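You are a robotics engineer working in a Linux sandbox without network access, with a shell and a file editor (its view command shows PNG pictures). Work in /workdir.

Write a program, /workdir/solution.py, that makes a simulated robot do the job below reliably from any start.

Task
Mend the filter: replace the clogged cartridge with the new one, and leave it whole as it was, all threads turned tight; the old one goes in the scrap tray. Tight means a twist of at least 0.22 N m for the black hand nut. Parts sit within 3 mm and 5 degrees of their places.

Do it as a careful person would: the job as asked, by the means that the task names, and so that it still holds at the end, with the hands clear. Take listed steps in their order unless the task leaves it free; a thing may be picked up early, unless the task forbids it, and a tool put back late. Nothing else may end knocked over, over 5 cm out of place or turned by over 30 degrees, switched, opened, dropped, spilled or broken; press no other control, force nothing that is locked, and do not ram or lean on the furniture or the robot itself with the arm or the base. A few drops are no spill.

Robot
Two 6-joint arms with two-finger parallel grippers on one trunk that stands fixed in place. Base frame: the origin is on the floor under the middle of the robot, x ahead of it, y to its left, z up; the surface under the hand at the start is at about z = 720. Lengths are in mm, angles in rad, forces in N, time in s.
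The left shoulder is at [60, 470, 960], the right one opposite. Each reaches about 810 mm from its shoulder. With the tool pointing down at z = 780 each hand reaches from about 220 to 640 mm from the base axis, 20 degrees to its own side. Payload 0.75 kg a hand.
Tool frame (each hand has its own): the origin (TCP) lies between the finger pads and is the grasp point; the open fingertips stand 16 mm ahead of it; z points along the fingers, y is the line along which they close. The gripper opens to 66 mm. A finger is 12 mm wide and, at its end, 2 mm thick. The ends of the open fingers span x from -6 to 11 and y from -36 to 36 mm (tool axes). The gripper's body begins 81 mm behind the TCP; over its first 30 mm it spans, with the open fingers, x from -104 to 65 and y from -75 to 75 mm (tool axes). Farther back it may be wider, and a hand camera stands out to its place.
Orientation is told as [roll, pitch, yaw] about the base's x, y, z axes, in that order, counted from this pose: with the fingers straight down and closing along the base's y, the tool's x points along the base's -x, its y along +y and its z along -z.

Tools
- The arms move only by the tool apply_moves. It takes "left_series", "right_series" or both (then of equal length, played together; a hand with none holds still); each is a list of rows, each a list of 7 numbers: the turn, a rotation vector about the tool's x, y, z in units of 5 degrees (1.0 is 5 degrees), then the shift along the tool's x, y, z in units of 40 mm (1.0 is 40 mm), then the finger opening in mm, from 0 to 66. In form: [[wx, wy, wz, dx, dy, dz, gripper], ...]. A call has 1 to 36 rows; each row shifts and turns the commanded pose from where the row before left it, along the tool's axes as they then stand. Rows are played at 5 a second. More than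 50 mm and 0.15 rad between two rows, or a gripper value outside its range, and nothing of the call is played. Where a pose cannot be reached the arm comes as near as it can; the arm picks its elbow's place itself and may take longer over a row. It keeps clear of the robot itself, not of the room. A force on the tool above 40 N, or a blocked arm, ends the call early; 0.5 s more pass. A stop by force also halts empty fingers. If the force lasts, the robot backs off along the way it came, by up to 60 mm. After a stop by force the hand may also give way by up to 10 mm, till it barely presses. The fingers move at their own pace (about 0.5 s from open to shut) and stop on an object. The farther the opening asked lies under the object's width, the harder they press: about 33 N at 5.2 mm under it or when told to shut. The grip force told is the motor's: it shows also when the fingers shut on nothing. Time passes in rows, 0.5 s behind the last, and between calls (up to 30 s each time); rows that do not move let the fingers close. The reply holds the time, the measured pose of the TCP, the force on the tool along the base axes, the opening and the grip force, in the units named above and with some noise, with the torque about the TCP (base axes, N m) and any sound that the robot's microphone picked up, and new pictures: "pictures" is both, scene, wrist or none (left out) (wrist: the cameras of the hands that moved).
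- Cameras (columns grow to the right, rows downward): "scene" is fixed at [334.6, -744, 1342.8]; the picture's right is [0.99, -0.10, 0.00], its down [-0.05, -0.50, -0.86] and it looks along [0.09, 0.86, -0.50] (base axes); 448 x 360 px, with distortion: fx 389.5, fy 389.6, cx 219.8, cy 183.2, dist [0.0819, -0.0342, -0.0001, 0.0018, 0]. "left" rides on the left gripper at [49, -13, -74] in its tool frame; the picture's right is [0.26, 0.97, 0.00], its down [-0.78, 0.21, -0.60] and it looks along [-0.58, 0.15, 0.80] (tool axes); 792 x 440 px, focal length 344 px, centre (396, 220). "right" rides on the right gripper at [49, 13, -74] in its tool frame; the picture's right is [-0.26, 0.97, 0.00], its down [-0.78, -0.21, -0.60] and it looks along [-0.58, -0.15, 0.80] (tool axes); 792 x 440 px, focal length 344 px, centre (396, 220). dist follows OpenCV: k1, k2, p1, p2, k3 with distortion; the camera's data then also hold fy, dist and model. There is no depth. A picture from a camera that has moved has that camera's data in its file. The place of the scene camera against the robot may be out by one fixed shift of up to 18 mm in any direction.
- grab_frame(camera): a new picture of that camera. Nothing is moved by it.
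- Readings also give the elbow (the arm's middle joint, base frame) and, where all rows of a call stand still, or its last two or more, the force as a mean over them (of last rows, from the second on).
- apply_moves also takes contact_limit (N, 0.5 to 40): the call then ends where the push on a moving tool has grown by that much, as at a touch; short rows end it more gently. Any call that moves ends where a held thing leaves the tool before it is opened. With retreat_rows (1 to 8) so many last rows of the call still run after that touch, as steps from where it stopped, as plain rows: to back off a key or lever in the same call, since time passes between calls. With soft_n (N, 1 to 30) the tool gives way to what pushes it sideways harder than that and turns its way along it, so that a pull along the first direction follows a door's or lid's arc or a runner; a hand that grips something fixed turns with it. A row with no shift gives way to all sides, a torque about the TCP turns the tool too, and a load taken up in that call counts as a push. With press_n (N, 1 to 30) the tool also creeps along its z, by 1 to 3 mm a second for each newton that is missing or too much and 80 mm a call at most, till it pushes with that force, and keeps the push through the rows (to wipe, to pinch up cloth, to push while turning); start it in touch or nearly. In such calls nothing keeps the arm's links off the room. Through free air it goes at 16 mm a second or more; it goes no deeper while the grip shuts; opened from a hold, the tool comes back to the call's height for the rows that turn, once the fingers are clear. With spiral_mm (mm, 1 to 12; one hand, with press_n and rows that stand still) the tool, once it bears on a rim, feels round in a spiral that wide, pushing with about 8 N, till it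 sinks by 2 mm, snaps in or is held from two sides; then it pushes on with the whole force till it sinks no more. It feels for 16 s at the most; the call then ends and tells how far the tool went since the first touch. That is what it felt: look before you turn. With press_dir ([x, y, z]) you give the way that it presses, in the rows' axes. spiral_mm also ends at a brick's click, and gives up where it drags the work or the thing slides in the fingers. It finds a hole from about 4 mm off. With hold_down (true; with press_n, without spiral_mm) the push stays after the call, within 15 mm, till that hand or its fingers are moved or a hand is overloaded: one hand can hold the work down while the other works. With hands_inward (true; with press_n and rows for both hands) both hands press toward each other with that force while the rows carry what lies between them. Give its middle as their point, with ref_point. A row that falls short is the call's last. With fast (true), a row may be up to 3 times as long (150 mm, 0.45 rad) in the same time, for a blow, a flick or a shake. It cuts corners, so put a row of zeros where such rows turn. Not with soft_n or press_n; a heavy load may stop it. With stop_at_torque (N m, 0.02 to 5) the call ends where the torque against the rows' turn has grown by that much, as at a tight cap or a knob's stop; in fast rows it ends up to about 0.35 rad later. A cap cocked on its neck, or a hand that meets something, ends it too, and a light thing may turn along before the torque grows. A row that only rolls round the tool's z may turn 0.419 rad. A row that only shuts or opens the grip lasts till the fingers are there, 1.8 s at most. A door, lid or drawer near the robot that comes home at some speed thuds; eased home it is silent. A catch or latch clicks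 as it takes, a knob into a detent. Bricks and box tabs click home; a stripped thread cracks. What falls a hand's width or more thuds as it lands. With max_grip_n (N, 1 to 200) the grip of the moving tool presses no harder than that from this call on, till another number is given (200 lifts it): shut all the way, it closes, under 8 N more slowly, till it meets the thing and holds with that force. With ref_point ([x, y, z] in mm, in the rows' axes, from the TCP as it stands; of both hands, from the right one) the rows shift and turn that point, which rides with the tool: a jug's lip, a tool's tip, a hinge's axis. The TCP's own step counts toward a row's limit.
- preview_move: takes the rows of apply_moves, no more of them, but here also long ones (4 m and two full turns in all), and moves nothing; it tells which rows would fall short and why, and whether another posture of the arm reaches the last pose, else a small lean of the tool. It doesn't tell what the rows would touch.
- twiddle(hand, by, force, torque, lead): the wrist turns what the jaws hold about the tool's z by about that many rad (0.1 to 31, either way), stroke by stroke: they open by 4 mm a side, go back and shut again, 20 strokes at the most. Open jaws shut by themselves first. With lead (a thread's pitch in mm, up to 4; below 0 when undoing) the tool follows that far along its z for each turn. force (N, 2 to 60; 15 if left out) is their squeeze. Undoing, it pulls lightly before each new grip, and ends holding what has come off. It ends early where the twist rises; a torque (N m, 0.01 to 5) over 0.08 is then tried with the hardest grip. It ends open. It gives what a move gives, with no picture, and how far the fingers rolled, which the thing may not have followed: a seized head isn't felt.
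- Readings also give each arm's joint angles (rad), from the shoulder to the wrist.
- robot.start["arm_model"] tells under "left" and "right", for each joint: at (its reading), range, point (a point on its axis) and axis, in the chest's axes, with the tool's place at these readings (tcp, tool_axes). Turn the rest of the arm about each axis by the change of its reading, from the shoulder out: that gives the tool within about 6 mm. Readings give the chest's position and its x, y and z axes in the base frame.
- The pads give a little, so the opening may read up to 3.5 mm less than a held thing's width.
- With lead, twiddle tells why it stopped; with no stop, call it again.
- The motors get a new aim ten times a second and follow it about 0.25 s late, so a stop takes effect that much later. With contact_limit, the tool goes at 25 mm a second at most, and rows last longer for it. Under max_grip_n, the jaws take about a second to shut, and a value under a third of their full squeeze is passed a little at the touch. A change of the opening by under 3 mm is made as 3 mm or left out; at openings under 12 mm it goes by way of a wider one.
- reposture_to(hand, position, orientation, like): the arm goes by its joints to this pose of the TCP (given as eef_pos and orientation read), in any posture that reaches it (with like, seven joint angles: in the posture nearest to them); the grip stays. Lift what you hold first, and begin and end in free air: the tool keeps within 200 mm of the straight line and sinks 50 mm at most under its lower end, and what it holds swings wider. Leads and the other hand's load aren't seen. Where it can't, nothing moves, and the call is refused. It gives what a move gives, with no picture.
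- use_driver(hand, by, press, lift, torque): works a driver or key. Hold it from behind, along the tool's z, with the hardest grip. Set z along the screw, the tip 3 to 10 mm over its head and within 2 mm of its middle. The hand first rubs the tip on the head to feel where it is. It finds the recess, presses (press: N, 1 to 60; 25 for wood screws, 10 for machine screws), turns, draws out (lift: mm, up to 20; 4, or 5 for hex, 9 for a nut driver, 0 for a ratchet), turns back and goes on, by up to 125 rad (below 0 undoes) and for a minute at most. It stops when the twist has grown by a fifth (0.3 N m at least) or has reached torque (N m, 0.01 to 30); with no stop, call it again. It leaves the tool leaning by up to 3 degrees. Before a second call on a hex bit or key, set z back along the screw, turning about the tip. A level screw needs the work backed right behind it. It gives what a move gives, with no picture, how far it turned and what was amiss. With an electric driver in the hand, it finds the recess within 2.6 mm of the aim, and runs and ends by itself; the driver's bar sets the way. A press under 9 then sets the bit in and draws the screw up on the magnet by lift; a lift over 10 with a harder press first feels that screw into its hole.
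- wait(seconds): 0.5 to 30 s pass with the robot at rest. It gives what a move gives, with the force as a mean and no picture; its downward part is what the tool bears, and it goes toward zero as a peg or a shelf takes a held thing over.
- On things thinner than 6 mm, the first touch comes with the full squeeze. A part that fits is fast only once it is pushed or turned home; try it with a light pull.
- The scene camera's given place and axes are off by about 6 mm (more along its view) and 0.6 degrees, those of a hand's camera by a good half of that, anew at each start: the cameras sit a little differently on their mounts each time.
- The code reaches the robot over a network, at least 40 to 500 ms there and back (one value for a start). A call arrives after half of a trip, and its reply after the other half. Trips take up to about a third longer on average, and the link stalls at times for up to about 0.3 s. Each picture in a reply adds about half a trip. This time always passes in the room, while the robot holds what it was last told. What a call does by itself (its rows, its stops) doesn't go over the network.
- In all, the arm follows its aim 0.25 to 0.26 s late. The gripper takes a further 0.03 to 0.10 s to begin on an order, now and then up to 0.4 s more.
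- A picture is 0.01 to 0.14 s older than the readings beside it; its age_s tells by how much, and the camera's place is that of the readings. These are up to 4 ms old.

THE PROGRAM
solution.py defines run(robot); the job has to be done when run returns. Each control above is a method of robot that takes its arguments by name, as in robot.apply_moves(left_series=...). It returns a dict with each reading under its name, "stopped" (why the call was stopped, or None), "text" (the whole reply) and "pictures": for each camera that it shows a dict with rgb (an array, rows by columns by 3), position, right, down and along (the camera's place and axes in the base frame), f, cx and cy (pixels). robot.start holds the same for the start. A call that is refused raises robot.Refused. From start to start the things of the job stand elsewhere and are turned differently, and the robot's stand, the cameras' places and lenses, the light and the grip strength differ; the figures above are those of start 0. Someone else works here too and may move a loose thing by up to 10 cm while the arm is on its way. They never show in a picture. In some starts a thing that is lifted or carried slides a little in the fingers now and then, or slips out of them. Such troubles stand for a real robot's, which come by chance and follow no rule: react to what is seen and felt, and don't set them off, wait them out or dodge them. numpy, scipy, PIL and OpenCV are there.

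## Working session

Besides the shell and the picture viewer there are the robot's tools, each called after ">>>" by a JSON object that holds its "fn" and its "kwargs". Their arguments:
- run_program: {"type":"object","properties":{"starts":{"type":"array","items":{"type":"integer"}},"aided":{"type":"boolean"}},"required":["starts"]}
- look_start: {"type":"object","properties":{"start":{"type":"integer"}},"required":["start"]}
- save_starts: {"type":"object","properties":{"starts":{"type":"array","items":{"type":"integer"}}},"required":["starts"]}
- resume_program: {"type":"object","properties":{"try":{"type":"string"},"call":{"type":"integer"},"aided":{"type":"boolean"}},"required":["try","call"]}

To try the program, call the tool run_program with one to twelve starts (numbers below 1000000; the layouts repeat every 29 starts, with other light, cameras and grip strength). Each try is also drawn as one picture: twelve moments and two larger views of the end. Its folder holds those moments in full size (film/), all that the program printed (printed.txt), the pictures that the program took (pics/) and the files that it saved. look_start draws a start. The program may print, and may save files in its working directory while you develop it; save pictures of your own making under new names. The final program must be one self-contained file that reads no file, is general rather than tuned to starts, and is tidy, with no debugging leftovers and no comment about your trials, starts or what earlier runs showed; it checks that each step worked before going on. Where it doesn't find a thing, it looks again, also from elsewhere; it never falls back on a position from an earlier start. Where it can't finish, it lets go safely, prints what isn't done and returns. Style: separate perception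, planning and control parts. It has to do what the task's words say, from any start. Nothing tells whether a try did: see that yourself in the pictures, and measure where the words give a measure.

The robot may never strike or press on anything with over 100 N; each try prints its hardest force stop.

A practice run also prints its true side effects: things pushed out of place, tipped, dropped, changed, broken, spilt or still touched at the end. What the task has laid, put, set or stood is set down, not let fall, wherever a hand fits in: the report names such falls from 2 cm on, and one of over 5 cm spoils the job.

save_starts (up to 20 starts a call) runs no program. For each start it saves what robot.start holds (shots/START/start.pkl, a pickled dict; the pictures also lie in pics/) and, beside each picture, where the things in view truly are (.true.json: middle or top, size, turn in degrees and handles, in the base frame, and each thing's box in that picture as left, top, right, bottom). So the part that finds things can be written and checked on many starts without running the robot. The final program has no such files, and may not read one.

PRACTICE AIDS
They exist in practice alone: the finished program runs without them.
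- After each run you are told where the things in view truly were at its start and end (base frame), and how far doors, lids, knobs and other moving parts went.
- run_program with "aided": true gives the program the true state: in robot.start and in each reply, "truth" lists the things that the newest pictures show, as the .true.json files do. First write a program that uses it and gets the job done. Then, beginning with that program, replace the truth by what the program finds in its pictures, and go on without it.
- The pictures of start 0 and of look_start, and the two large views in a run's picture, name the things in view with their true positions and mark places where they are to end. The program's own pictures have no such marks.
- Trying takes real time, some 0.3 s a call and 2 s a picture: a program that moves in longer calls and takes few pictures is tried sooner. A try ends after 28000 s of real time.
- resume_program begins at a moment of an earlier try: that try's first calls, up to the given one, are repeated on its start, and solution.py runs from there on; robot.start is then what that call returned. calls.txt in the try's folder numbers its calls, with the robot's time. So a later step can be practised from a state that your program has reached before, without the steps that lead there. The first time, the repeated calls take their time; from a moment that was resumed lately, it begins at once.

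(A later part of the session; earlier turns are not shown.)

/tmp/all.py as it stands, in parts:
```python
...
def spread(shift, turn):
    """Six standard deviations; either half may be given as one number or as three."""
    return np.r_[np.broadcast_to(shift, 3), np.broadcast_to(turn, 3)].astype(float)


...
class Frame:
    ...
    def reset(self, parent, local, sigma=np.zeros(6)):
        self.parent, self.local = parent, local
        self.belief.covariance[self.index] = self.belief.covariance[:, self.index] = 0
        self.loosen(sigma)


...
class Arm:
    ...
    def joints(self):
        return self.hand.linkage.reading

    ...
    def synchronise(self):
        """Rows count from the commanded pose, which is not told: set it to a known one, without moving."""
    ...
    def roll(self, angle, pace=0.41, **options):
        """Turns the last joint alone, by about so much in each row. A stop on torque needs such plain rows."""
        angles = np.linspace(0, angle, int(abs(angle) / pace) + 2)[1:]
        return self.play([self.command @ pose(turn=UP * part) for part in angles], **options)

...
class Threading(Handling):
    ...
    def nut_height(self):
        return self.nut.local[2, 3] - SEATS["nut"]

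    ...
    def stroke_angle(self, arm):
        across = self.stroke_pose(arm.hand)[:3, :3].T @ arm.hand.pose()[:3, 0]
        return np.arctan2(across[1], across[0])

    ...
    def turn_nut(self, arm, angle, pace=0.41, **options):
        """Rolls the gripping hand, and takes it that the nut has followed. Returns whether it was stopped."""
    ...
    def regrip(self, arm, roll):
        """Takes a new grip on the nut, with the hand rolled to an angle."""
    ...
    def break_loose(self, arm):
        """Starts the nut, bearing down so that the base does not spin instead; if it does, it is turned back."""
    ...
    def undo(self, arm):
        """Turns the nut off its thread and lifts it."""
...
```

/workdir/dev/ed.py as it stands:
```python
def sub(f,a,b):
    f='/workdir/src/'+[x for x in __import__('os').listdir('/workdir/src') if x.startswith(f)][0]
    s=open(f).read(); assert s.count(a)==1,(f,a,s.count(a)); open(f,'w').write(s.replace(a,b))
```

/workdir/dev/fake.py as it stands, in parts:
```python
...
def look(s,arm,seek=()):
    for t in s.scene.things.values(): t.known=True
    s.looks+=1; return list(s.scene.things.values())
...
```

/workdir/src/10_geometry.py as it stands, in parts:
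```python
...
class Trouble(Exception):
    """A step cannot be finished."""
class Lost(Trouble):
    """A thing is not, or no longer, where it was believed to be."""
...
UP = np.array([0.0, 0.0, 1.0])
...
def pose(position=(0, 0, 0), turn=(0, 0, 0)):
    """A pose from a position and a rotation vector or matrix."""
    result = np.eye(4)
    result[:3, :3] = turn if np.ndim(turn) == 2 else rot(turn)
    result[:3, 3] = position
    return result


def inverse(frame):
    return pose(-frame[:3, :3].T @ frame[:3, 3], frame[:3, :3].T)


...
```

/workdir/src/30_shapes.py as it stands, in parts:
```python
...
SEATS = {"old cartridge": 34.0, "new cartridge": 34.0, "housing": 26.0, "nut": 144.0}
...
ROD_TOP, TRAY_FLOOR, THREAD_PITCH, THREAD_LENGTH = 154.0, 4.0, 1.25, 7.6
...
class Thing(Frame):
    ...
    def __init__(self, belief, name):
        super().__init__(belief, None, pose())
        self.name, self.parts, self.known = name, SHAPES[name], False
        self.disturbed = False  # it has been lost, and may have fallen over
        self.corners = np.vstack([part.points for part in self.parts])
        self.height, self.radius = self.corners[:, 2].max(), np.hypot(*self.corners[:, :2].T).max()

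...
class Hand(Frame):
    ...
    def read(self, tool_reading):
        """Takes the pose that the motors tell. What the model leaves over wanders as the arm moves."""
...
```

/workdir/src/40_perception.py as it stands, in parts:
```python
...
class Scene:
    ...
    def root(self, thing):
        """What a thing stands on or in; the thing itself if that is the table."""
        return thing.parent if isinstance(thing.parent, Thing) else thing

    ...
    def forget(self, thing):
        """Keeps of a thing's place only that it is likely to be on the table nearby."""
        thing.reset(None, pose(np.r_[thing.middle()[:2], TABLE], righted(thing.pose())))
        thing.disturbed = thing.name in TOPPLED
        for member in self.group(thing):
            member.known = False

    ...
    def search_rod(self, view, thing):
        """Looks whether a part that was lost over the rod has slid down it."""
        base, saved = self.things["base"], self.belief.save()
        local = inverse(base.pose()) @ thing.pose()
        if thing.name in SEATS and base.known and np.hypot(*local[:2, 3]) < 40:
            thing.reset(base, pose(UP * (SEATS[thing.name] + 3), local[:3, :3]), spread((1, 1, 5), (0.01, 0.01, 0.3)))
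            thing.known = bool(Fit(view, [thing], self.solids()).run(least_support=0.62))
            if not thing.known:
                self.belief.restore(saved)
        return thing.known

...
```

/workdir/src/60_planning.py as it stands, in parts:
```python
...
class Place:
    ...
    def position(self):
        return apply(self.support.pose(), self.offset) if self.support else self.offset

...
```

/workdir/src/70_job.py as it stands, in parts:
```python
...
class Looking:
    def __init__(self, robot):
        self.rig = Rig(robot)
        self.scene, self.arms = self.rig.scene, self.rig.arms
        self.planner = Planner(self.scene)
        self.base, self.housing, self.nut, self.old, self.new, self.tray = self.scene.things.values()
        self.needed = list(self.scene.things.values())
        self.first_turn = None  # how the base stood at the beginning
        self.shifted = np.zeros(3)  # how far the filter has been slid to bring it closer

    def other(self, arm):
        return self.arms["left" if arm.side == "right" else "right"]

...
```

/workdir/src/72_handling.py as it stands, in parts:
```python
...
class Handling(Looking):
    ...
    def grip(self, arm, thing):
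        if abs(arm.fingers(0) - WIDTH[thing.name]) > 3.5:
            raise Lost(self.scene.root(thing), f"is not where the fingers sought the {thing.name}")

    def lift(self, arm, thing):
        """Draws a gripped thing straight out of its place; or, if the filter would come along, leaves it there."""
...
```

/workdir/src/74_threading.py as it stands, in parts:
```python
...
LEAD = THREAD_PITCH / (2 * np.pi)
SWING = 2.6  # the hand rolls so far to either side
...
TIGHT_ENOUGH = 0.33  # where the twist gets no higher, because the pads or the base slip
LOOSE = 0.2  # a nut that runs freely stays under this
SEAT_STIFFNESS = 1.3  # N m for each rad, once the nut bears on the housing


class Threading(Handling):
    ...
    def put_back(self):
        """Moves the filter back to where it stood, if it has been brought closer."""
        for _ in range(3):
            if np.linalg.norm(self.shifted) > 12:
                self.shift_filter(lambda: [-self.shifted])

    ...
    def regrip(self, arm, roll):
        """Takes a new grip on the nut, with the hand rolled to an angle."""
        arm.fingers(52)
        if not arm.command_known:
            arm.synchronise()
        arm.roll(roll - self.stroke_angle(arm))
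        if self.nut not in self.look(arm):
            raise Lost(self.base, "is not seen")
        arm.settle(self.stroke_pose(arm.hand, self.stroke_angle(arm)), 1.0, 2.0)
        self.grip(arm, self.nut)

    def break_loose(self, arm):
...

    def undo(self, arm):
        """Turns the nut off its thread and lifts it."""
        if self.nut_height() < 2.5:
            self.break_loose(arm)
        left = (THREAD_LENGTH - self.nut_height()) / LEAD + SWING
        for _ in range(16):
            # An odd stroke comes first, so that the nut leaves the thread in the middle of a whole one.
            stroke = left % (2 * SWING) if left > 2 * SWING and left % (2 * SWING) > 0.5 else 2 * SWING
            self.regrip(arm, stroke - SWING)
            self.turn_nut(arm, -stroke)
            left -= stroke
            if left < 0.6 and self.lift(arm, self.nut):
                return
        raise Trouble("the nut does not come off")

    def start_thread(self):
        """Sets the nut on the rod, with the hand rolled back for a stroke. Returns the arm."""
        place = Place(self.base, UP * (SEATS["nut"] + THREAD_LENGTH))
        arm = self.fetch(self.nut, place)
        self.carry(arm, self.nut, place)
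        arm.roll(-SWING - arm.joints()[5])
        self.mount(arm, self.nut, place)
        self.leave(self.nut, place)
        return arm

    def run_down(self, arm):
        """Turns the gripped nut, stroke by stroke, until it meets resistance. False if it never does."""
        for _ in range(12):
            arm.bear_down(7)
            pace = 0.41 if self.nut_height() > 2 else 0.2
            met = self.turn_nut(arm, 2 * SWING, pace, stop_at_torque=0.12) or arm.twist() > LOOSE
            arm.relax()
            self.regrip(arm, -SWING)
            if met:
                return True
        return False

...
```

```bash
cd /workdir; export OMP_NUM_THREADS=1; (python3 dev/fake.py $(seq 0 28) > /tmp/fake_all.txt 2>&1 &) ; grep -n "Trouble\|DROP\|found\|lift\|undo\|break" runs/041_start3010/trace.txt | cut -c1-170 | head -50; cat dev/devlog.py
```

```text
17:#55 t125 > undo left
18:#55 t125 > break_loose left
28:#105 t230 > lift left nut
32:    < lift True
35:The DROP nut 1 d41 [341, 19, 910] #114
36:Trouble: the nut has slipped out of the fingers
39:The found [340, 19, 885] t0 true [343, 19, 884] t0 @121
45:#131 t276 > undo left
47:#137 t288 > lift left nut
49:    < lift False
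51:Trouble: the base is not where the fingers sought the nut
71:#196 t434 > undo left
73:Trouble: the base is not where the fingers sought the nut
93:#251 t567 > undo left
95:Trouble: the base is not where the fingers sought the nut
115:#306 t703 > undo left
117:Trouble: the base is not where the fingers sought the nut


# ---- development wrapper (not part of the final program) ----
import pickle, time, traceback
class Logged:
    def __init__(s, robot):
        s.r = robot; s.start = robot.start; s.Refused = robot.Refused; s.log = []; s.rec('start', {}, robot.start)
    def rec(s, name, kw, r):
        d = {k: v for k, v in r.items() if k != 'pictures'}
        d['pictures'] = {c: {**{k: v for k, v in p.items() if k != 'rgb'}, 'png': cv2.imencode('.png', p['rgb'][..., ::-1])[1]} for c, p in (r.get('pictures') or {}).items()}
        s.log.append((name, kw, d))
    def note(s, **kw): s.log[-1][2].setdefault('notes', []).append(kw)
    def __getattr__(s, name):
        def f(**kw):
            r = getattr(s.r, name)(**kw); s.rec(name, kw, r); return r
        return f
    def save(s): pickle.dump(s.log, open('log.pkl', 'wb'))
np.set_printoptions(precision=1, suppress=True, linewidth=200)
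```

```bash
cd /workdir; python3 dev/tr.py 041_start3010 104 150 | cut -c1-200; cat dev/devfit.py
```

```text
104 l n2 roll 0.00 g0 pos [338.7 17.3 897.9] F [2 -2 -1.] Tz -0.02 q5 -2.62 gap 35.7 
105 l n13 roll -5.20 g0 pos [338.4 17 899 ] F [-1 1 -0.] Tz -0.05 q5 2.57 gap 35.7 
106 l n6 roll 0.01 g0 pos [338.2 16.6 905.9] F [7 -12 0.] Tz -0.02 q5 2.58 gap 35.7 
107 look r rod [343.1 19.6 720 ] y-82 t0 N [343 18 892.] y88 t1 H [343 19 805.] y-82 t0 est [340.5 19.6] y-82 nh -122.4
108 l n7 roll 0.00 g0 pos [338.6 17.5 917.4] F [2 -1 -4.] Tz 0.03 q5 2.57 gap 35.7 
109 look r rod [343.1 19.6 720 ] y-82 t0 N [343 19 904.] y87 t1 H [343 19 805.] y-82 t0 est [340.6 19.8] y-82 nh -122.4
110 l n4 roll -0.00 g0 pos [338.4 16.9 914.1] F [8 -12 2.] Tz -0.08 q5 2.57 gap 35.7 
111 look l rod [343.1 19.6 720 ] y-82 t0 N [343 18 900.] y87 t1 H [343 19 805.] y-82 t0 est [340.3 19.4] y-82 nh -122.8
112 r n11 roll 0.37 g66 pos [270.6 -317 1062.1] F [-2 -2 -3.] Tz 0.00 q5 0.01 gap 66.0 
113 l n5 roll 0.00 g0 pos [338.4 17.2 937.2] F [3 -4 -1.] Tz 0.03 q5 2.57 gap 35.7 
114 l n2 roll 0.00 g42 pos [337.6 17.9 937.4] F [-3 3 -4.] Tz -0.02 q5 2.57 gap 42.6 
115 l n2 roll 0.00 g0 pos [338 18 937.7] F [5 -8 1.] Tz 0.01 q5 2.57 gap 0.0 
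116 reposture_to
117 l n2 roll 0.00 g66 pos [338.1 17 937.5] F [4 -6 2.] Tz 0.01 q5 2.57 gap 65.7 
118 reposture_to
119 r n2 roll 0.00 g66 pos [271 -317.1 1062.8] F [2 1 0.] Tz -0.02 q5 0.01 gap 66.0 
120 l n24 roll 2.60 g66 pos [206.3 145.8 1084.6] F [-1 -0 -1.] Tz 0.03 q5 0.09 gap 65.7 
121 look l rod [343.1 19.6 720 ] y-82 t0 N [343 19 884.] y87 t0 H [343 19 805.] y-82 t0 est [340 19.2] y-82 nh 7.7
122 reposture_to
123 l n12 roll 0.00 g66 pos [337.8 19.4 999.7] F [-6 10 -3.] Tz 0.04 q5 -0.02 gap 65.7 
124 look l rod [343.1 19.6 720 ] y-82 t0 N [343 19 884.] y87 t0 H [343 19 805.] y-82 t0 est [339.9 19.3] y-82 nh 8.0
125 l n6 roll -0.01 g66 pos [337.7 18.8 931.8] F [-3 4 -2.] Tz 0.00 q5 -0.03 gap 65.7 
126 look l rod [343.1 19.6 720 ] y-82 t0 N [343 19 884.] y87 t0 H [343 19 805.] y-82 t0 est [339.9 19.3] y-82 nh 8.2
127 l n6 roll -0.00 g66 pos [337.9 18.6 908.7] F [-4 7 0.] Tz 0.01 q5 -0.02 gap 65.7 
128 l n4 roll -0.00 g66 pos [337.9 18 903 ] F [-9 12 -3.] Tz 0.04 q5 -0.03 gap 65.7 
129 l n4 roll 0.00 g66 pos [338.2 17.5 901.7] F [-1 2 -1.] Tz 0.02 q5 -0.03 gap 65.7 
130 r n11 roll -0.36 g66 pos [171.2 -197.5 969.1] F [1 2 -3.] Tz 0.06 q5 0.43 gap 66.0 
131 look r rod [343.1 19.6 720 ] y-82 t0 N [343 19 884.] y87 t0 H [343 19 805.] y-82 t0 est [340 19.3] y-82 nh 8.1
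132 l n2 roll 0.00 g52 pos [338.2 18.3 901.5] F [-7 12 -1.] Tz 0.06 q5 -0.03 gap 51.9 
133 l n7 roll 2.59 g52 pos [338.5 17.4 902.1] F [2 -3 2.] Tz -0.03 q5 -2.62 gap 51.9 
134 look l rod [343.1 19.6 720 ] y-82 t0 N [343 19 884.] y87 t0 H [343 19 805.] y-82 t0 est [340 19.3] y-82 nh 7.8
135 l n4 roll -0.01 g52 pos [338.7 17.9 899.9] F [4 -5 1.] Tz -0.02 q5 -2.62 gap 51.9 
136 l n2 roll 0.00 g0 pos [338.5 17.7 899.9] F [-4 6 -1.] Tz 0.03 q5 -2.62 gap 35.4 
137 l n13 roll -5.20 g0 pos [335.8 15.7 899.6] F [5 -8 3.] Tz -0.44 q5 2.54 gap 35.4 
138 l n6 roll 0.05 g0 pos [335.7 15.6 906 ] F [2 -4 -1.] Tz 0.02 q5 2.55 gap 35.4 
139 look r rod [339 20.6 720 ] y-148 t0 N [340 18 891.] y21 t2 H [338 20 805.] y-148 t0 est [335.9 20.8] y-148 nh -122.0
140 l n5 roll -0.00 g0 pos [336.2 15.7 902.1] F [2 -2 3.] Tz 0.00 q5 2.55 gap 35.4 
141 l n2 roll 0.00 g52 pos [336.2 15.8 902 ] F [-1 -0 0.] Tz 0.00 q5 2.55 gap 52.2 
142 l n13 roll 5.17 g52 pos [336.4 15.3 901.3] F [3 -6 2.] Tz -0.03 q5 -2.62 gap 52.2 
143 look l rod [339 20.6 720 ] y-148 t0 N [300 254 733.] y68 t180 H [338 20 805.] y-148 t0 est [336 20.2] y-148 nh 7.9
144 l n4 roll -0.00 g52 pos [334.9 17.9 900.1] F [1 -1 -1.] Tz 0.03 q5 -2.62 gap 52.2 
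145 l n2 roll 0.00 g0 pos [335.4 18.2 900 ] F [3 -3 1.] Tz -0.03 q5 -2.62 gap 0.0 
146 reposture_to
147 l n2 roll 0.00 g66 pos [335.6 17.4 899.8] F [5 -8 2.] Tz -0.04 q5 -2.62 gap 66.0 
148 l n8 roll 0.01 g66 pos [335.2 18.9 965.7] F [5 -7 0.] Tz 0.02 q5 -2.62 gap 66.0 
149 reposture_to
np.set_printoptions(precision=1, suppress=True, linewidth=200)
_run0=Fit.run; FITS=[]
def _run(s,*a,**k):
    r=_run0(s,*a,**k)
    if r is not None and not (r and isinstance(s.things[0],Hand)): FITS.append('%s%s %d %.2f %.1f'%(s.things[0].name[:4].strip(),'' if r else ' NO',s.count,s.support,s.surprise))
    return r
Fit.run=_run
def snapshot(J):
    S=J.scene
    return dict(cov=S.belief.covariance.copy(),frames=[(S.belief.frames.index(f.parent) if f.parent else None,f.local) for f in S.belief.frames],known=[t.known for t in S.things.values()],
        readings=[h.linkage.reading for h in S.hands.values()],gaps=[h.gap for h in S.hands.values()],bare=S.table.bare.copy(),depths=S.table.depths.copy(),disturbed=[t.disturbed for t in S.things.values()],wood=dict(S.wood),
        arms=[{k:np.copy(v) if isinstance(v,np.ndarray) else v for k,v in vars(a).items() if k not in('rig','hand')} for a in J.arms.values()])
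def restore(J,st):
    S=J.scene; F=S.belief.frames; S.belief.covariance=st['cov'].astype(float)
    for f,(p,l) in zip(F,st['frames']): f.parent=None if p is None else F[p]; f.local=l
    for t,k in zip(S.things.values(),st['known']): t.known=k
    for h,r,g in zip(S.hands.values(),st['readings'],st['gaps']): h.linkage.reading=r; h.gap=g
    S.table.bare=st['bare']; S.table.depths=st['depths']; [setattr(t,'disturbed',k) for t,k in zip(S.things.values(),st.get('disturbed',[0]*6))]; S.wood=st['wood']
    for a,v in zip(J.arms.values(),st['arms']): vars(a).update(v)
_look0=Looking.look
def _look(s,arm,*a,**k):
    FITS.clear(); r=_look0(s,arm,*a,**k); rb=s.rig.robot
    print('#%d'%(len(rb.log)-1),arm.side[0],' | '.join(FITS[:9]),*['  [%s %s lean %.1f]'%(t.name[:4],t.position()-s.base.position(),np.degrees(lean(t.pose()))) for t in s.scene.things.values() if isinstance(t.parent,Hand)])
    if VERBOSE: truth(s.rig,VERBOSE)
    rb.note(state=snapshot(s))
    return r
Looking.look=_look
VERBOSE=[]
def traced(cls,*names):
    for n in names:
        def wrap(f,n=n):
            def g(s,*a,**k):
                rig=s.rig; tag=' '.join(str(getattr(x,'name',getattr(x,'side',''))) if not isinstance(x,(int,float)) else '%.2f'%x for x in a)
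                if cls is not Arm: print('#%d t%.0f > %s %s'%(len(rig.robot.log)-1,rig.reply['clock'],n,tag))
                r=f(s,*a,**k)
                if cls is Arm: state(s,'%s %s -> %s'%(n,tag,str(r)[:60]))
                elif isinstance(r,(bool,float,np.bool_)): print('    < %s %s'%(n,r))
                return r
            return g
        if hasattr(cls,n): setattr(cls,n,wrap(getattr(cls,n)))
def show(S,names):
    for n in names:
        t=S.things[n]; print('   ',n,t.position(),'yaw %.1f'%np.degrees(np.arctan2(t.pose()[1,0],t.pose()[0,0])))
def truth(rig,names):
    d=rig.robot.log[-1][2]; ts=d.get('truth',[]); b=[t for t in ts if 'base' in t['name']]; o=np.zeros(3)
    if b: y=np.radians(b[0]['yaw']); o=np.array(b[0]['centre'])-rot(UP*y)@[43.3,9,77]
    print('      T',*['%s %s y%s t%s |'%(t['name'][:9],np.array(t['centre'])-(o if 'base' not in t['name'] else 0),t['yaw'],t.get('tilt')) for t in ts if 'centre' in t and any(n in t['name'] for n in names)])
def state(arm,tag=''):
    print('#%d'%(len(arm.rig.robot.log)-1),tag,arm.hand.position(),'Fz',arm.value('ft_force')[2],'Tz',arm.value('wrist_torque')[2],'gap',arm.hand.gap,'q5 %.3f'%arm.hand.linkage.reading[5],(arm.rig.reply['stopped'] or '')[:120])
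```

```bash
cd /workdir; cat /tmp/fake_all.txt | cut -c1-250; cat dev/ed.py; cat dev/core.py; cat dev/q1.py; cat dev/exp.py
```

```text
The filter is mended.
0 nut r0.00 ->(399,-359,l0.0,t0.01) hou r0.15 ->(540,-379,l0.0,t0.15) old r0.15 ->(379,49,l0.0,t0.15) old l0.15 ->tray new r0.15 ->base hou r0.15 ->base nut r0.00 ->base | calls 223 rows 1622 looks 93 cpu 5
   slide ('right', np.float64(2.69), [0.69, 0.82, 1.16, 0.49, 1.04, -1.42], array([-16.8, -18.2,   0. ]))
   slide ('right', np.float64(2.69), [0.68, 0.74, 1.32, 0.51, 0.97, -1.47], array([16.8, 18.2, -0. ]))
The filter is mended.
1 bas r0.45 ->(430,-66,l0.0,t0.45) nut r0.00 ->(469,-300,l0.0,t0.01) hou r0.15 ->(389,-369,l0.0,t0.15) old l0.60 ->tray new r0.30 ->base hou r0.15 ->base nut r0.00 ->base bas r0.45 ->(447,-48,l0.0,t0.45) | calls 229 rows 1613 looks 93 cpu 3
The filter is mended.
2 nut l0.00 ->(380,280,l0.0,t0.01) hou l0.15 ->(480,240,l0.0,t0.15) old l0.15 ->tray new r0.60 ->base hou l0.15 ->base nut l0.00 ->base | calls 208 rows 1455 looks 87 cpu 3
The filter is mended.
3 nut r0.00 ->(389,-370,l0.0,t0.01) hou r0.15 ->(540,-380,l0.0,t0.15) old l0.30 ->tray new r0.15 ->base hou r0.15 ->base nut r0.00 ->base | calls 209 rows 1490 looks 87 cpu 3
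The filter is mended.
4 nut l0.00 ->(380,270,l0.0,t0.01) hou l0.15 ->(430,210,l0.0,t0.15) old l0.15 ->tray new r0.60 ->base hou l0.15 ->base nut l0.00 ->base | calls 208 rows 1442 looks 87 cpu 3
   slide ('left', np.float64(2.69), [-0.79, 0.87, 1.06, 0.47, 1.08, -1.39], array([-30.5,  23.3,   0. ]))
   slide ('left', np.float64(2.69), [-0.8, 0.74, 1.32, 0.51, 0.97, -1.47], array([ 30.5, -23.3,  -0. ]))
The filter is mended.
5 bas l0.45 ->(495,137,l0.0,t0.45) nut l0.00 ->(380,280,l0.0,t0.01) hou l0.15 ->(349,70,l0.0,t0.15) old l0.15 ->tray new l0.45 ->base hou l0.15 ->base nut l0.00 ->base bas l0.45 ->(526,114,l0.0,t0.45) | calls 227 rows 1619 looks 93 cpu 4
The filter is mended.
6 nut l0.00 ->(380,250,l0.0,t0.01) hou l0.30 ->(380,-89,l0.0,t0.30) old l0.15 ->tray new r0.60 ->base hou l0.45 ->base nut l0.00 ->base | calls 208 rows 1455 looks 87 cpu 3
The filter is mended.
7 nut l0.00 ->(380,260,l0.0,t0.01) hou l0.15 ->(340,189,l0.0,t0.15) old l0.15 ->tray new r0.45 ->base hou l0.15 ->base nut l0.00 ->base | calls 208 rows 1429 looks 87 cpu 4
The filter is mended.
8 nut r0.00 ->(399,-369,l0.0,t0.01) hou r0.15 ->(540,-380,l0.0,t0.15) old l0.90 ->tray new r0.30 ->base hou r0.15 ->base nut r0.00 ->base | calls 210 rows 1537 looks 87 cpu 5
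The filter is mended.
9 nut r0.00 ->(399,-360,l0.0,t0.01) hou r0.15 ->(520,-360,l0.0,t0.15) old l0.60 ->tray new r0.60 ->base hou r0.15 ->base nut r0.00 ->base | calls 209 rows 1496 looks 87 cpu 5
The filter is mended.
10 nut l0.00 ->(400,279,l0.0,t0.01) hou l0.15 ->(490,259,l0.0,t0.15) old l0.45 ->tray new r0.60 ->base hou l0.15 ->base nut l0.00 ->base | calls 208 rows 1459 looks 87 cpu 4
   slide ('left', np.float64(2.69), [-1.03, 0.81, 1.17, 0.49, 1.04, -1.42], array([-14.9,  18.3,   0. ]))
   slide ('left', np.float64(2.69), [-1.04, 0.74, 1.32, 0.51, 0.97, -1.47], array([ 14.9, -18.3,  -0. ]))
The filter is mended.
11 bas l0.45 ->(404,44,l0.0,t0.45) nut l0.00 ->(380,240,l0.0,t0.01) hou l0.15 ->(359,319,l0.0,t0.15) old l0.15 ->tray new r0.45 ->base hou l0.15 ->base nut l0.00 ->base bas l0.45 ->(419,25,l0.0,t0.45) | calls 228 rows 1613 looks 93 cpu 4
The filter is mended.
12 NOVIEW-l NOVIEW-l nut r0.00 ->(380,-39,l0.0,t0.01) hou r0.15 ->(540,-379,l0.0,t0.15) old r0.15 ->(360,39,l0.0,t0.15) old l0.30 ->tray new r0.30 ->base hou r0.15 ->base nut r0.00 ->base | calls 221 rows 1628 looks 91 cpu 4
The filter is mended.
13 nut r0.00 ->(499,-340,l0.0,t0.01) hou r0.15 ->(399,-380,l0.0,t0.15) old l0.90 ->tray new r0.15 ->base hou r0.15 ->base nut r0.00 ->base | calls 210 rows 1573 looks 87 cpu 4
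The filter is mended.
14 nut r0.00 ->(489,-330,l0.0,t0.01) hou r0.15 ->(399,-380,l0.0,t0.15) old r0.15 ->tray new r0.15 ->base hou r0.15 ->base nut r0.00 ->base | calls 207 rows 1485 looks 87 cpu 3
   slide ('left', np.float64(2.69), [-0.79, 0.91, 0.98, 0.47, 1.12, -1.37], array([-38.2,  29.5,   0. ]))
   slide ('left', np.float64(2.69), [-0.81, 0.74, 1.32, 0.51, 0.97, -1.47], array([ 38.2, -29.5,  -0. ]))
The filter is mended.
15 bas l0.45 ->(493,135,l0.0,t0.45) nut l0.00 ->(380,280,l0.0,t0.01) hou l0.15 ->(400,-29,l0.0,t0.15) old l0.15 ->tray new r0.15 ->(370,-169,l0.0,t0.15) new l0.90 ->base hou l0.30 ->base nut l0.00 ->base bas l0.45 ->(531,105,l0.0,t0.45) | calls 244 r
The filter is mended.
16 nut l0.00 ->(380,229,l0.0,t0.01) hou l0.15 ->(360,309,l0.0,t0.15) old l0.15 ->tray new r0.30 ->base hou l0.15 ->base nut l0.00 ->base | calls 208 rows 1434 looks 87 cpu 3
def sub(f,a,b):
    f='/workdir/src/'+[x for x in __import__('os').listdir('/workdir/src') if x.startswith(f)][0]
    s=open(f).read(); assert s.count(a)==1,(f,a,s.count(a)); open(f,'w').write(s.replace(a,b))
import glob,pickle,sys,json,time
for _f in sorted(glob.glob('/workdir/src/*.py')): exec(compile(open(_f).read(),_f,'exec'))
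np.set_printoptions(precision=1, suppress=True, linewidth=200)
def load(run):
    L=pickle.load(open(glob.glob(f'/workdir/runs/{run}*/log.pkl')[0],'rb'))
    return L
def rgb(p): return dict(p,rgb=cv2.imdecode(p['png'],1)[...,::-1].copy()) if 'png' in p else p
def reading(d,h): return pose(d[h+'_eef_pos'],Rotation.from_euler('xyz',d[h+'_orientation']).as_matrix()@FINGERS_DOWN)
def draw(S,view,things=None,s=1,gain=1.2,label=''):
    im=cv2.resize(np.clip(view.image[...,::-1]*gain,0,255).astype(np.uint8),None,fx=s,fy=s,interpolation=cv2.INTER_CUBIC)
    m=cv2.resize(view.clear.astype(np.uint8),None,fx=s,fy=s)==0; im[m]=im[m]*0.7+np.array([40,0,40])
    things=things or [t for t in S.things.values() if t.known]+[view.hand]
    for t,c,P,px,n in Fit(view,things,S.solids()).arcs():
        d,ok=view.edges(px,n,c.colour,2); ok=ok*(np.abs(d)<1.2)
        for p,o in zip(px,ok): cv2.circle(im,tuple(np.int32(((p+.5)*s-.5)*16)),14,(0,255,0) if o>.9 else (255,200,0) if o else (0,0,255),-1,16,4)
    im=im[::-1,::-1].copy(); cv2.putText(im,label,(3,14),0,.5,(0,255,255),1); return im
def sheet(ims,cols=2,f='/workdir/dev/m.png',sc=1):
    ims=[cv2.resize(i,None,fx=sc,fy=sc,interpolation=cv2.INTER_AREA) for i in ims]
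    H=max(i.shape[0] for i in ims);W=max(i.shape[1] for i in ims)
    ims=[np.pad(i,((0,H-i.shape[0]),(0,W-i.shape[1]),(0,0))) for i in ims]
    while len(ims)%cols: ims.append(ims[0]*0)
    cv2.imwrite(f,np.vstack([np.hstack(ims[i:i+cols]) for i in range(0,len(ims),cols)]))
def yaw(T): return np.degrees(np.arctan2(T[1,0],T[0,0]))
def at(L,i):
    """Scene and view at log entry i (a look)."""
    d=L[i][2]; st=[n['state'] for n in L[i][2].get('notes',[]) if 'state' in n]
    j=i
    while not st: j-=1; st=[n['state'] for n in L[j][2].get('notes',[]) if 'state' in n]
    st=st[-1]; S=Scene(); F=S.belief.frames; S.belief.covariance=st['cov'].astype(float)
    for f,(p,l) in zip(F,st['frames']): f.parent=None if p is None else F[p]; f.local=l
    for t,k in zip(S.things.values(),st['known']): t.known=k
    for t,k in zip(S.things.values(),st.get('disturbed',())): t.disturbed=k
    if 'depths' in st: S.table.bare=st['bare'].copy(); S.table.depths=st['depths'].copy()
    else: k=(S.table.bare.shape[0]-st['bare'].shape[0])//2; S.table.bare[k:k+st['bare'].shape[0],:st['bare'].shape[1]]=st['bare']
    for h,r,g in zip(S.hands.values(),st['readings'],st['gaps']): h.linkage.reading=r; h.gap=g
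    (c,p),=d['pictures'].items()
    if j!=i: return S,S.view(c,rgb(p))
    return S,View(rgb(p),S.hands[c],S.wood[c])
def zoom(S,v,X,half,size=400,over=True,gain=1.6):
    c,z=v.project(np.array(X,float)); w=int(half*v.focal/z); s=size/2/w
    M=np.array([[s,0,size/2-c[0]*s],[0,s,size/2-c[1]*s]]); im=cv2.warpAffine(np.clip(v.image[...,::-1]*gain,0,255).astype(np.uint8),M,(size,size),flags=cv2.INTER_CUBIC)
    if over:
        for t,col,P,px,n in Fit(v,[t for t in S.things.values() if t.known],S.solids()).arcs():
            d,ok=v.edges(px,n,col.colour,2); ok=ok*(np.abs(d)<1.2)
            for p,o in zip(px,ok): cv2.circle(im,tuple(np.int32((M@np.r_[p,1])*16)),18,(0,255,0) if o>.9 else (255,200,0) if o else (0,0,255),-1,16,4)
    return im[::-1,::-1].copy()
def table_at(L,upto):
    T=Table()
    for i,(nm,kw,d) in enumerate(L[:upto]):
        st=[n['state'] for n in d.get('notes',[]) if 'state' in n]
        if st and any(st[-1]['known']): T.note(at(L,i)[1])
    return T
exec(open('/workdir/dev/core.py').read())
import os
S=Scene(); kb=S.belief.frames.index(S.things['base']); kn=S.belief.frames.index(S.things['nut'])
for f in sorted(glob.glob('/workdir/runs/0[34]*/log.pkl')):
    try: L=pickle.load(open(f,'rb'))
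    except Exception: continue
    ys=[];last=None;out=[]
    for i,(nm,kw,d) in enumerate(L):
        for n in d.get('notes',[]):
            if 'state' in n and n['state']['known'][0]:
                fr=n['state']['frames']; y=yaw(fr[kb][1]); p=fr[kb][1][:2,3]
                if i>25:
                    ys.append((y,*p))
                    if last is not None:
                        dy=(y-last[0]+180)%360-180; dp=np.linalg.norm(p-last[1])
                        if abs(dy)>4 or dp>6: out.append('#%d %+.0f/%.0f(nh%.0f)'%(i,dy,dp,fr[kn][1][2,3]-144 if fr[kn][0]==kb else -9))
                    last=(y,p)
    if len(ys)>40: print(f.split('/')[3][:14],'end %+.0f'%((ys[-1][0]-ys[0][0]+180)%360-180),'%.0f'%np.hypot(ys[-1][1]-ys[0][1],ys[-1][2]-ys[0][2]),*out[:9])
def tr(J,word):
    for k in range(len(J.rig.robot.log)-1,0,-1):
        for t in J.rig.robot.log[k][2].get('truth') or []:
            if word in t['name'] and 'centre' in t: return '%s t%s'%(t['centre'],t.get('tilt'))
_lg=Handling.let_go
def _let(s,arm,thing):
    try: _lg(s,arm,thing)
    finally: print('The put #%d tilt %.2f: est %s %.0f true %s'%(len(s.rig.robot.log),np.pi-lean(arm.hand.pose()),thing.middle(),np.degrees(lean(thing.pose())),tr(s,WORD)))
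Handling.let_go=_let
_gr=Handling.grip
def _grip(s,arm,thing):
    if thing.parent is None: print('The grip #%d tilt %.2f: est %s %.0f true %s'%(len(s.rig.robot.log),np.pi-lean(arm.hand.pose()),thing.middle(),np.degrees(lean(thing.pose())),tr(s,WORD)))
    _gr(s,arm,thing)
Handling.grip=_grip
def cycle(J,t,heights,tilt=0):
    for h in heights:
        J.attempt(lambda: J.fetch(t,J.seat(t))); a=J.holder(t)
        T=raised(a.hand.pose(),TABLE+h-t.position()[2]); a.move([T@pose(turn=w) for w in ([0,tilt,0],[0,-tilt,0],[tilt,0,0]) if reachable(a.hand,T@pose(turn=w))][0]); print('The DROP',h)
        try: a.fingers(66); a.fingers(0)
        except Lost as e: J.recover(e)
WORD='new'
def resumed(J):
    global WORD
    J.first_turn=J.base.pose()[:3,:3]; J.needed=[J.base,J.housing,J.nut,J.new]
    try:
        WORD='housing'
        cycle(J,J.housing,(20,),0.65); J.attempt(J.fit_housing); WORD='nut'
        cycle(J,J.nut,(20,),0.7); J.attempt(J.fit_nut); J.clear_hands()
    except Trouble as e: print('Not',e)
```

```bash
cd /workdir; cp -r src bak/src_1229l; cat > /tmp/e.py <<'EOF'
exec(open('/workdir/dev/ed.py').read())
sub('30','''        self.disturbed = False  # it has been lost, and may have fallen over
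''','''        self.disturbed = False  # it has been lost, and may have fallen over
        self.over_rod = False  # it has been lost there, and may have slid down
''')
sub('40','''        """Keeps of a thing's place only that it is likely to be on the table nearby."""
''','''        """Keeps of a thing's place only that it is likely to be nearby."""
        off_rod = np.hypot(*(thing.position() - self.things["base"].position())[:2])
        thing.over_rod = thing.name in SEATS and off_rod < 40
''')
sub('40','''        local = inverse(base.pose()) @ thing.pose()
        if thing.name in SEATS and base.known and np.hypot(*local[:2, 3]) < 40:
            thing.reset(base, pose(UP * (SEATS[thing.name] + 3), local[:3, :3]), spread((1, 1, 5), (0.01, 0.01, 0.3)))
''','''        if thing.over_rod and base.known:
            turn = base.pose()[:3, :3].T @ thing.pose()[:3, :3]
            thing.reset(base, pose(UP * (SEATS[thing.name] + 3), turn), spread((1, 1, 5), (0.01, 0.01, 0.3)))
''')
sub('72','''raise Lost(self.scene.root(thing), f"is not where the fingers sought the {thing.name}")''','''raise Lost(thing, "is not where the fingers have sought it")''')
sub('70','''        self.shifted = np.zeros(3)  # how far the filter has been slid to bring it closer
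''','''        self.shifted = np.zeros(3)  # how far the hands have slid the filter
''')
sub('74','''        """Moves the filter back to where it stood, if it has been brought closer."""
        for _ in range(3):
            if np.linalg.norm(self.shifted) > 12:''','''        """Moves the filter back to where it stood, if it has been brought closer or has wandered."""
        for _ in range(3):
            if np.linalg.norm(self.shifted) > 15:''')
sub('74','''        arm.roll(roll - self.stroke_angle(arm))
        if self.nut not in self.look(arm):
            raise Lost(self.base, "is not seen")
''','''        arm.roll(roll - self.stroke_angle(arm))
        foot = self.base.position()
        if self.nut not in self.look(arm):
            raise Lost(self.base, "is not seen")
        self.shifted += self.base.position() - foot
''')
sub('74','''    def undo(self, arm):
        """Turns the nut off its thread and lifts it."""
        if self.nut_height() < 2.5:
            self.break_loose(arm)
        left = (THREAD_LENGTH - self.nut_height()) / LEAD + SWING
        for _ in range(16):
            # An odd stroke comes first, so that the nut leaves the thread in the middle of a whole one.
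            stroke = left % (2 * SWING) if left > 2 * SWING and left % (2 * SWING) > 0.5 else 2 * SWING
            self.regrip(arm, stroke - SWING)
            self.turn_nut(arm, -stroke)
            left -= stroke
            if left < 0.6 and self.lift(arm, self.nut):
                return
        raise Trouble("the nut does not come off")
''','''    def undo(self, arm):
        """Turns the nut off its thread and lifts it. A nut that seems merely to rest on the rod is tried first."""
        if self.nut_height() > THREAD_LENGTH - 1.5:
            self.regrip(arm, 0.0)
            if self.lift(arm, self.nut):
                return
        elif self.nut_height() < 2.5:
            self.break_loose(arm)
        left = (THREAD_LENGTH - self.nut_height()) / LEAD + SWING
        for _ in range(16):
            # An odd stroke comes first, so that the nut leaves the thread in the middle of a whole one.
            stroke = left % (2 * SWING) if left > 2 * SWING and left % (2 * SWING) > 0.5 else 2 * SWING
            self.regrip(arm, stroke - SWING)
            start = arm.joints()[5]
            stuck = self.turn_nut(arm, -stroke, stop_at_torque=DRAGGING)
            left -= start - arm.joints()[5]
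            if left < 0.6 or stuck and self.nut_height() > THREAD_LENGTH - 1.5:
                if not arm.command_known:
                    arm.synchronise()
                self.look(self.other(arm))
                if self.lift(arm, self.nut):
                    return
            if stuck:
                self.break_loose(arm)
        raise Trouble("the nut does not come off")
''')
sub('74','''stop_at_torque=0.12)''','''stop_at_torque=DRAGGING)''')
sub('74','''LOOSE = 0.2  # a nut that runs freely stays under this
''','''LOOSE = 0.2  # a nut that runs freely stays under this
DRAGGING = 0.12  # with much more than this, the nut would spin the base
''')
EOF
python3 /tmp/e.py; tail -n +35 /tmp/fake_all.txt | grep -v "slide\|mended" | cut -c1-220; grep -c mended /tmp/fake_all.txt; python3 dev/q1.py | cut -c1-150
```

```text
14 nut r0.00 ->(489,-330,l0.0,t0.01) hou r0.15 ->(399,-380,l0.0,t0.15) old r0.15 ->tray new r0.15 ->base hou r0.15 ->base nut r0.00 ->base | calls 207 rows 1485 looks 87 cpu 3
15 bas l0.45 ->(493,135,l0.0,t0.45) nut l0.00 ->(380,280,l0.0,t0.01) hou l0.15 ->(400,-29,l0.0,t0.15) old l0.15 ->tray new r0.15 ->(370,-169,l0.0,t0.15) new l0.90 ->base hou l0.30 ->base nut l0.00 ->base bas l0.45 ->(531
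16 nut l0.00 ->(380,229,l0.0,t0.01) hou l0.15 ->(360,309,l0.0,t0.15) old l0.15 ->tray new r0.30 ->base hou l0.15 ->base nut l0.00 ->base | calls 208 rows 1434 looks 87 cpu 3
17 nut r0.00 ->(449,-309,l0.0,t0.01) hou r0.15 ->(380,-380,l0.0,t0.15) old l0.75 ->tray new r0.15 ->base hou r0.15 ->base nut r0.00 ->base | calls 210 rows 1511 looks 87 cpu 3
18 bas l0.45 ->(430,66,l0.0,t0.45) nut l0.00 ->(380,270,l0.0,t0.01) hou l0.15 ->(379,189,l0.0,t0.15) old l0.15 ->tray new r0.45 ->base hou l0.15 ->base nut l0.00 ->base bas l0.45 ->(447,48,l0.0,t0.45) | calls 228 rows 15
19 nut r0.00 ->(470,-309,l0.0,t0.01) hou r0.15 ->(389,-369,l0.0,t0.15) old l0.45 ->tray new r0.15 ->base hou r0.15 ->base nut r0.00 ->base | calls 209 rows 1479 looks 87 cpu 3
20 nut l0.00 ->(400,259,l0.0,t0.01) hou l0.15 ->(509,279,l0.0,t0.15) old l0.30 ->tray new r0.30 ->base hou l0.15 ->base nut l0.00 ->base | calls 208 rows 1449 looks 87 cpu 3
21 nut l0.00 ->(380,259,l0.0,t0.01) hou l0.15 ->(440,190,l0.0,t0.15) old l0.15 ->tray new r0.45 ->base hou l0.15 ->base nut l0.00 ->base | calls 208 rows 1431 looks 87 cpu 3
22 bas l0.45 ->(430,66,l0.0,t0.45) nut l0.00 ->(379,260,l0.0,t0.01) hou l0.15 ->(340,189,l0.0,t0.15) old l0.15 ->tray new l0.15 ->base hou l0.15 ->base nut l0.00 ->base bas l0.45 ->(454,40,l0.0,t0.45) | calls 227 rows 15
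23 nut l0.00 ->(380,219,l0.0,t0.01) hou l0.15 ->(480,100,l0.0,t0.15) old l0.15 ->tray new r0.30 ->base hou l0.15 ->base nut l0.00 ->base | calls 208 rows 1435 looks 87 cpu 3
24 nut l0.00 ->(380,249,l0.0,t0.01) hou l0.15 ->(479,100,l0.0,t0.15) old l0.15 ->tray new r0.30 ->base hou l0.15 ->base nut l0.00 ->base | calls 208 rows 1433 looks 87 cpu 2
25 nut r0.00 ->(459,-300,l0.0,t0.01) hou r0.15 ->(479,-210,l0.0,t0.15) old l0.60 ->tray new r0.30 ->base hou r0.15 ->base nut r0.00 ->base | calls 209 rows 1456 looks 87 cpu 3
26
031_start1016 end -1 3 #56 -1/22(nh-0) #420 -1/19(nh0)
031_start1018 end +2 10 #113 +5/4(nh6) #434 -15/6(nh0)
031_start1019 end -7 5
031_start1021 end -8 17 #54 -1/16(nh-0) #439 +0/11(nh-0)
031_start1022 end -1 4
031_start1023 end +7 6
031_start1024 end +14 3 #96 +4/2(nh6) #374 +5/2(nh1)
031_start1025 end -1 4 #297 +0/20(nh-9) #306 -0/20(nh-9)
032_start1022 end +2 3
032_start1025 end +13 1 #158 +9/1(nh-9)
033_start10 end +3 1
033_start2 end +1 2
033_start8 end +10 6 #81 +4/1(nh3)
034_start10 end +3 17 #305 +2/17(nh-9)
035_start1026 end +4 6 #55 -1/16(nh-0) #125 +26/1(nh-9) #396 -23/5(nh0) #411 -0/12(nh-0)
035_start1028 end +3 4
035_start1029 end -1 7
035_start1031 end -1 6
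035_start1032 end +5 12
035_start1033 end -4 13 #59 -0/20(nh-0) #475 +0/13(nh0)
035_start1034 end +1 6 #423 -15/5(nh1)
035_start1035 end +2 21 #39 +1/13(nh-0) #126 -0/15(nh-9) #141 +0/14(nh-9)
035_start1036 end +4 4
035_start1038 end +9 10
035_start1039 end +12 13 #33 +1/11(nh-0) #102 +4/4(nh5)
035_start1042 end -7 13
036_start10 end -1 20 #46 -1/15(nh-9) #49 +1/15(nh-9) #148 +0/18(nh-9)
038_start1036 end +0 2
039_start1036 end -3 9
040_start2000 end +7 4
040_start2001 end +2 11 #104 +13/2(nh5) #439 -20/1(nh0)
040_start2002 end +1 4 #55 -1/23(nh-0) #418 -0/19(nh0)
040_start2003 end +1 3
040_start2004 end +10 5
040_start2005 end +1 3
040_start2006 end -1 9 #57 +0/29(nh-0) #424 -0/23(nh0)
040_start2007 end -4 6 #57 -1/14(nh-0) #428 +1/10(nh0)
040_start2008 end -1 8
040_start2009 end +7 4
040_start2010 end +12 6 #373 +5/2(nh1)
040_start2011 end +1 1
041_start3001 end +3 7
041_start3002 end +6 12 #52 +1/43(nh-0) #579 +0/39(nh-0)
041_start3003 end +1 2 #281 +0/12(nh-9) #293 +0/11(nh-9)
041_start3004 end +6 8
041_start3005 end -2 10 #57 -1/19(nh-0) #525 -0/13(nh-0)
041_start3006 end +5 43 #74 +6/3(nh1) #80 +8/4(nh2) #97 +2/8(nh4) #124 +28/1(nh-9) #256 -1/8(nh-9) #280 +0/8(nh-9) #555 -30/1(nh0)
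041_start3007 end -11 2 #468 -5/1(nh2)
041_start3008 end -0 5
041_start3009 end +68 35 #58 -1/33(nh-0) #103 +68/2(nh2)
041_start3010 end -62 18 #38 +1/8(nh-0) #139 -67/4(nh-9)
```

```bash
cd /workdir; python3 dev/tr.py 041_start3009 78 108 | cut -c1-170; tail -5 runs/041_start3009/trace.txt | cut -c1-200;  python3 dev/tr.py 035_start1026 116 127 | cut -c1-170; grep -v "slide" /tmp/fake_all.txt | tail -6 | cut -c1-200
```

```text
78 l n2 roll 0.00 g0 pos [432.8 63.5 885 ] F [6 -6 1.] Tz 0.01 q5 -2.61 gap 34.8 
79 l n5 roll -0.00 g0 pos [433 63.6 884.9] F [-9 9 11.] Tz 0.01 q5 -2.61 gap 34.8 
80 l n6 roll -0.45 g0 pos [433.5 63.9 884.7] F [-2 2 14.] Tz -0.09 q5 -2.18 gap 34.8 
81 l n1 roll 0.01 g0 pos [433.5 63.8 884.8] F [2 -2 2.] Tz -0.02 q5 -2.17 gap 34.8 
82 l n2 roll 0.00 g52 pos [433.4 63.9 884.8] F [5 -5 1.] Tz -0.02 q5 -2.17 gap 51.8 
83 reposture_to
84 l n1 roll -0.28 g52 pos [434.2 62.6 886.2] F [-2 3 -2.] Tz -0.02 q5 -1.90 gap 51.8 
85 look l rod [431.1 63.5 720 ] y-61 t0 N [431 63 877.] y-36 t0 H [431 63 805.] y-61 t0 est [432.2 61 ] y-61 nh 0.0
86 l n4 roll 0.01 g52 pos [431.2 62.5 880.9] F [10 -11 -1.] Tz 0.00 q5 -1.90 gap 51.8 
87 l n4 roll -0.00 g52 pos [431.2 62.8 883 ] F [6 -6 -2.] Tz 0.02 q5 -1.90 gap 51.8 
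88 l n4 roll 0.00 g52 pos [432.4 63.7 885.3] F [7 -7 -1.] Tz 0.02 q5 -1.90 gap 51.8 
89 l n2 roll 0.00 g0 pos [432.4 63.8 885.3] F [9 -10 -1.] Tz -0.01 q5 -1.90 gap 35.8 
90 l n11 roll -4.48 g0 pos [431.1 62.8 886.5] F [-1 1 -0.] Tz 0.00 q5 2.56 gap 35.8 
91 l n2 roll 0.00 g52 pos [432.3 62.5 887.2] F [6 -6 0.] Tz 0.01 q5 2.58 gap 51.6 
92 l n13 roll 5.19 g52 pos [432.5 63.4 885.5] F [8 -8 -0.] Tz -0.05 q5 -2.61 gap 51.6 
93 look l rod [430.1 63.5 720 ] y-61 t0 N [430 63 878.] y-140 t0 H [430 63 805.] y-61 t0 est [431.8 61.2] y-61 nh 1.0
94 l n4 roll 0.00 g52 pos [430.9 65.1 885 ] F [10 -13 -0.] Tz -0.01 q5 -2.61 gap 51.6 
95 l n4 roll -0.00 g52 pos [431.7 64.3 885.2] F [9 -10 0.] Tz -0.03 q5 -2.61 gap 51.6 
96 l n4 roll 0.00 g52 pos [431.4 64.6 885.5] F [2 -2 -2.] Tz -0.06 q5 -2.62 gap 51.6 
97 l n4 roll 0.00 g52 pos [430.4 65.3 885.2] F [-5 6 -4.] Tz -0.01 q5 -2.62 gap 51.6 
98 l n4 roll -0.00 g52 pos [430.6 63.7 884.7] F [15 -17 -0.] Tz 0.01 q5 -2.62 gap 51.6 
99 l n2 roll 0.00 g0 pos [430.6 63.8 884.7] F [13 -14 1.] Tz -0.01 q5 -2.62 gap 35.5 
100 l n13 roll -5.20 g0 pos [428.3 64 885.4] F [-10 11 -2.] Tz -0.06 q5 2.57 gap 35.5 
101 l n2 roll 0.00 g52 pos [428.2 64.1 885.2] F [5 -6 1.] Tz -0.04 q5 2.57 gap 51.6 
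102 l n13 roll 5.19 g52 pos [429.1 64 886.2] F [3 -3 -2.] Tz 0.00 q5 -2.60 gap 51.6 
103 look l rod [427.1 63.8 720 ] y7 t0 N [428 64 879.] y157 t0 H [428 64 805.] y7 t0 est [429.8 61.6] y7 nh 1.9
104 l n4 roll -0.00 g52 pos [428 64.8 887.1] F [-2 2 -3.] Tz -0.02 q5 -2.60 gap 51.6 
105 l n4 roll 0.00 g52 pos [428.2 64.6 887.4] F [4 -4 -1.] Tz -0.04 q5 -2.60 gap 51.6 
106 l n2 roll 0.00 g0 pos [428.1 64.3 887.5] F [3 -5 0.] Tz 0.02 q5 -2.60 gap 35.5 
107 l n13 roll -5.20 g0 pos [427.9 63.7 888.6] F [-10 11 -1.] Tz -0.06 q5 2.59 gap 35.3 
#390 t829 > approach right housing 
#393 r hous NO 136 0.29 4.3 | hous NO 147 0.24 2.8 | hous NO 117 0.12 0.5 | hous NO 126 0.17 0.4 | hous NO 96 0.19 0.9 | hous NO 141 0.18 0.8 | hous NO 89 0.24 0.5 | hous NO 90 0.17 0.8 | hous NO 113 
Trouble: the housing is not seen
#393 t841 > give_up 
Not done: put the housing on; do the nut up tight; put the filter back in its place; get the hands clear.
116 l n2 roll 0.00 g52 pos [408.2 36.5 892.6] F [7 -9 3.] Tz 0.03 q5 2.60 gap 52.0 
117 l n13 roll 5.19 g52 pos [407.6 36.9 892.1] F [-10 11 -3.] Tz -0.02 q5 -2.58 gap 52.0 
118 look l est [403.1 39 ] y-77 nh 7.5
119 l n4 roll -0.01 g52 pos [407.6 36.8 892.3] F [7 -10 -1.] Tz -0.03 q5 -2.58 gap 52.0 
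120 l n4 roll -0.00 g52 pos [407.2 37.7 889.8] F [13 -17 1.] Tz -0.01 q5 -2.58 gap 52.0 
121 l n4 roll -0.00 g52 pos [407.7 37.2 893.2] F [5 -6 -1.] Tz 0.01 q5 -2.58 gap 52.0 
122 l n2 roll 0.00 g0 pos [407.9 37.7 893.2] F [8 -11 2.] Tz 0.00 q5 -2.58 gap 35.2 
123 l n13 roll -5.20 g0 pos [407.1 37.8 893.9] F [0 -0 1.] Tz -0.03 q5 2.61 gap 35.2 
124 l n6 roll 0.01 g0 pos [406.1 39.1 900 ] F [-4 6 -5.] Tz -0.01 q5 2.62 gap 35.2 
125 look r est [402.9 38.3] y-51 nh -123.1
126 l n7 roll 0.00 g0 pos [406.3 38.4 910.9] F [14 -17 1.] Tz 0.01 q5 2.62 gap 35.2 
The filter is mended.
26 NOVIEW-l NOVIEW-l nut r0.00 ->(399,-359,l0.0,t0.01) hou r0.15 ->(380,-140,l0.0,t0.15) old r0.15 ->(379,40,l0.0,t0.15) old l0.45 ->tray new r0.30 ->base hou r0.15 ->base nut r0.00 ->base | calls 221
The filter is mended.
27 nut r0.00 ->(519,-360,l0.0,t0.01) hou r0.15 ->(379,-379,l0.0,t0.15) old l0.75 ->tray new r0.75 ->base hou r0.15 ->base nut r0.00 ->base | calls 211 rows 1519 looks 87 cpu 3
The filter is mended.
28 nut l0.00 ->(380,209,l0.0,t0.01) hou l0.15 ->(369,289,l0.0,t0.15) old l0.15 ->tray new r0.15 ->base hou l0.15 ->base nut l0.00 ->base | calls 208 rows 1443 looks 87 cpu 3
```

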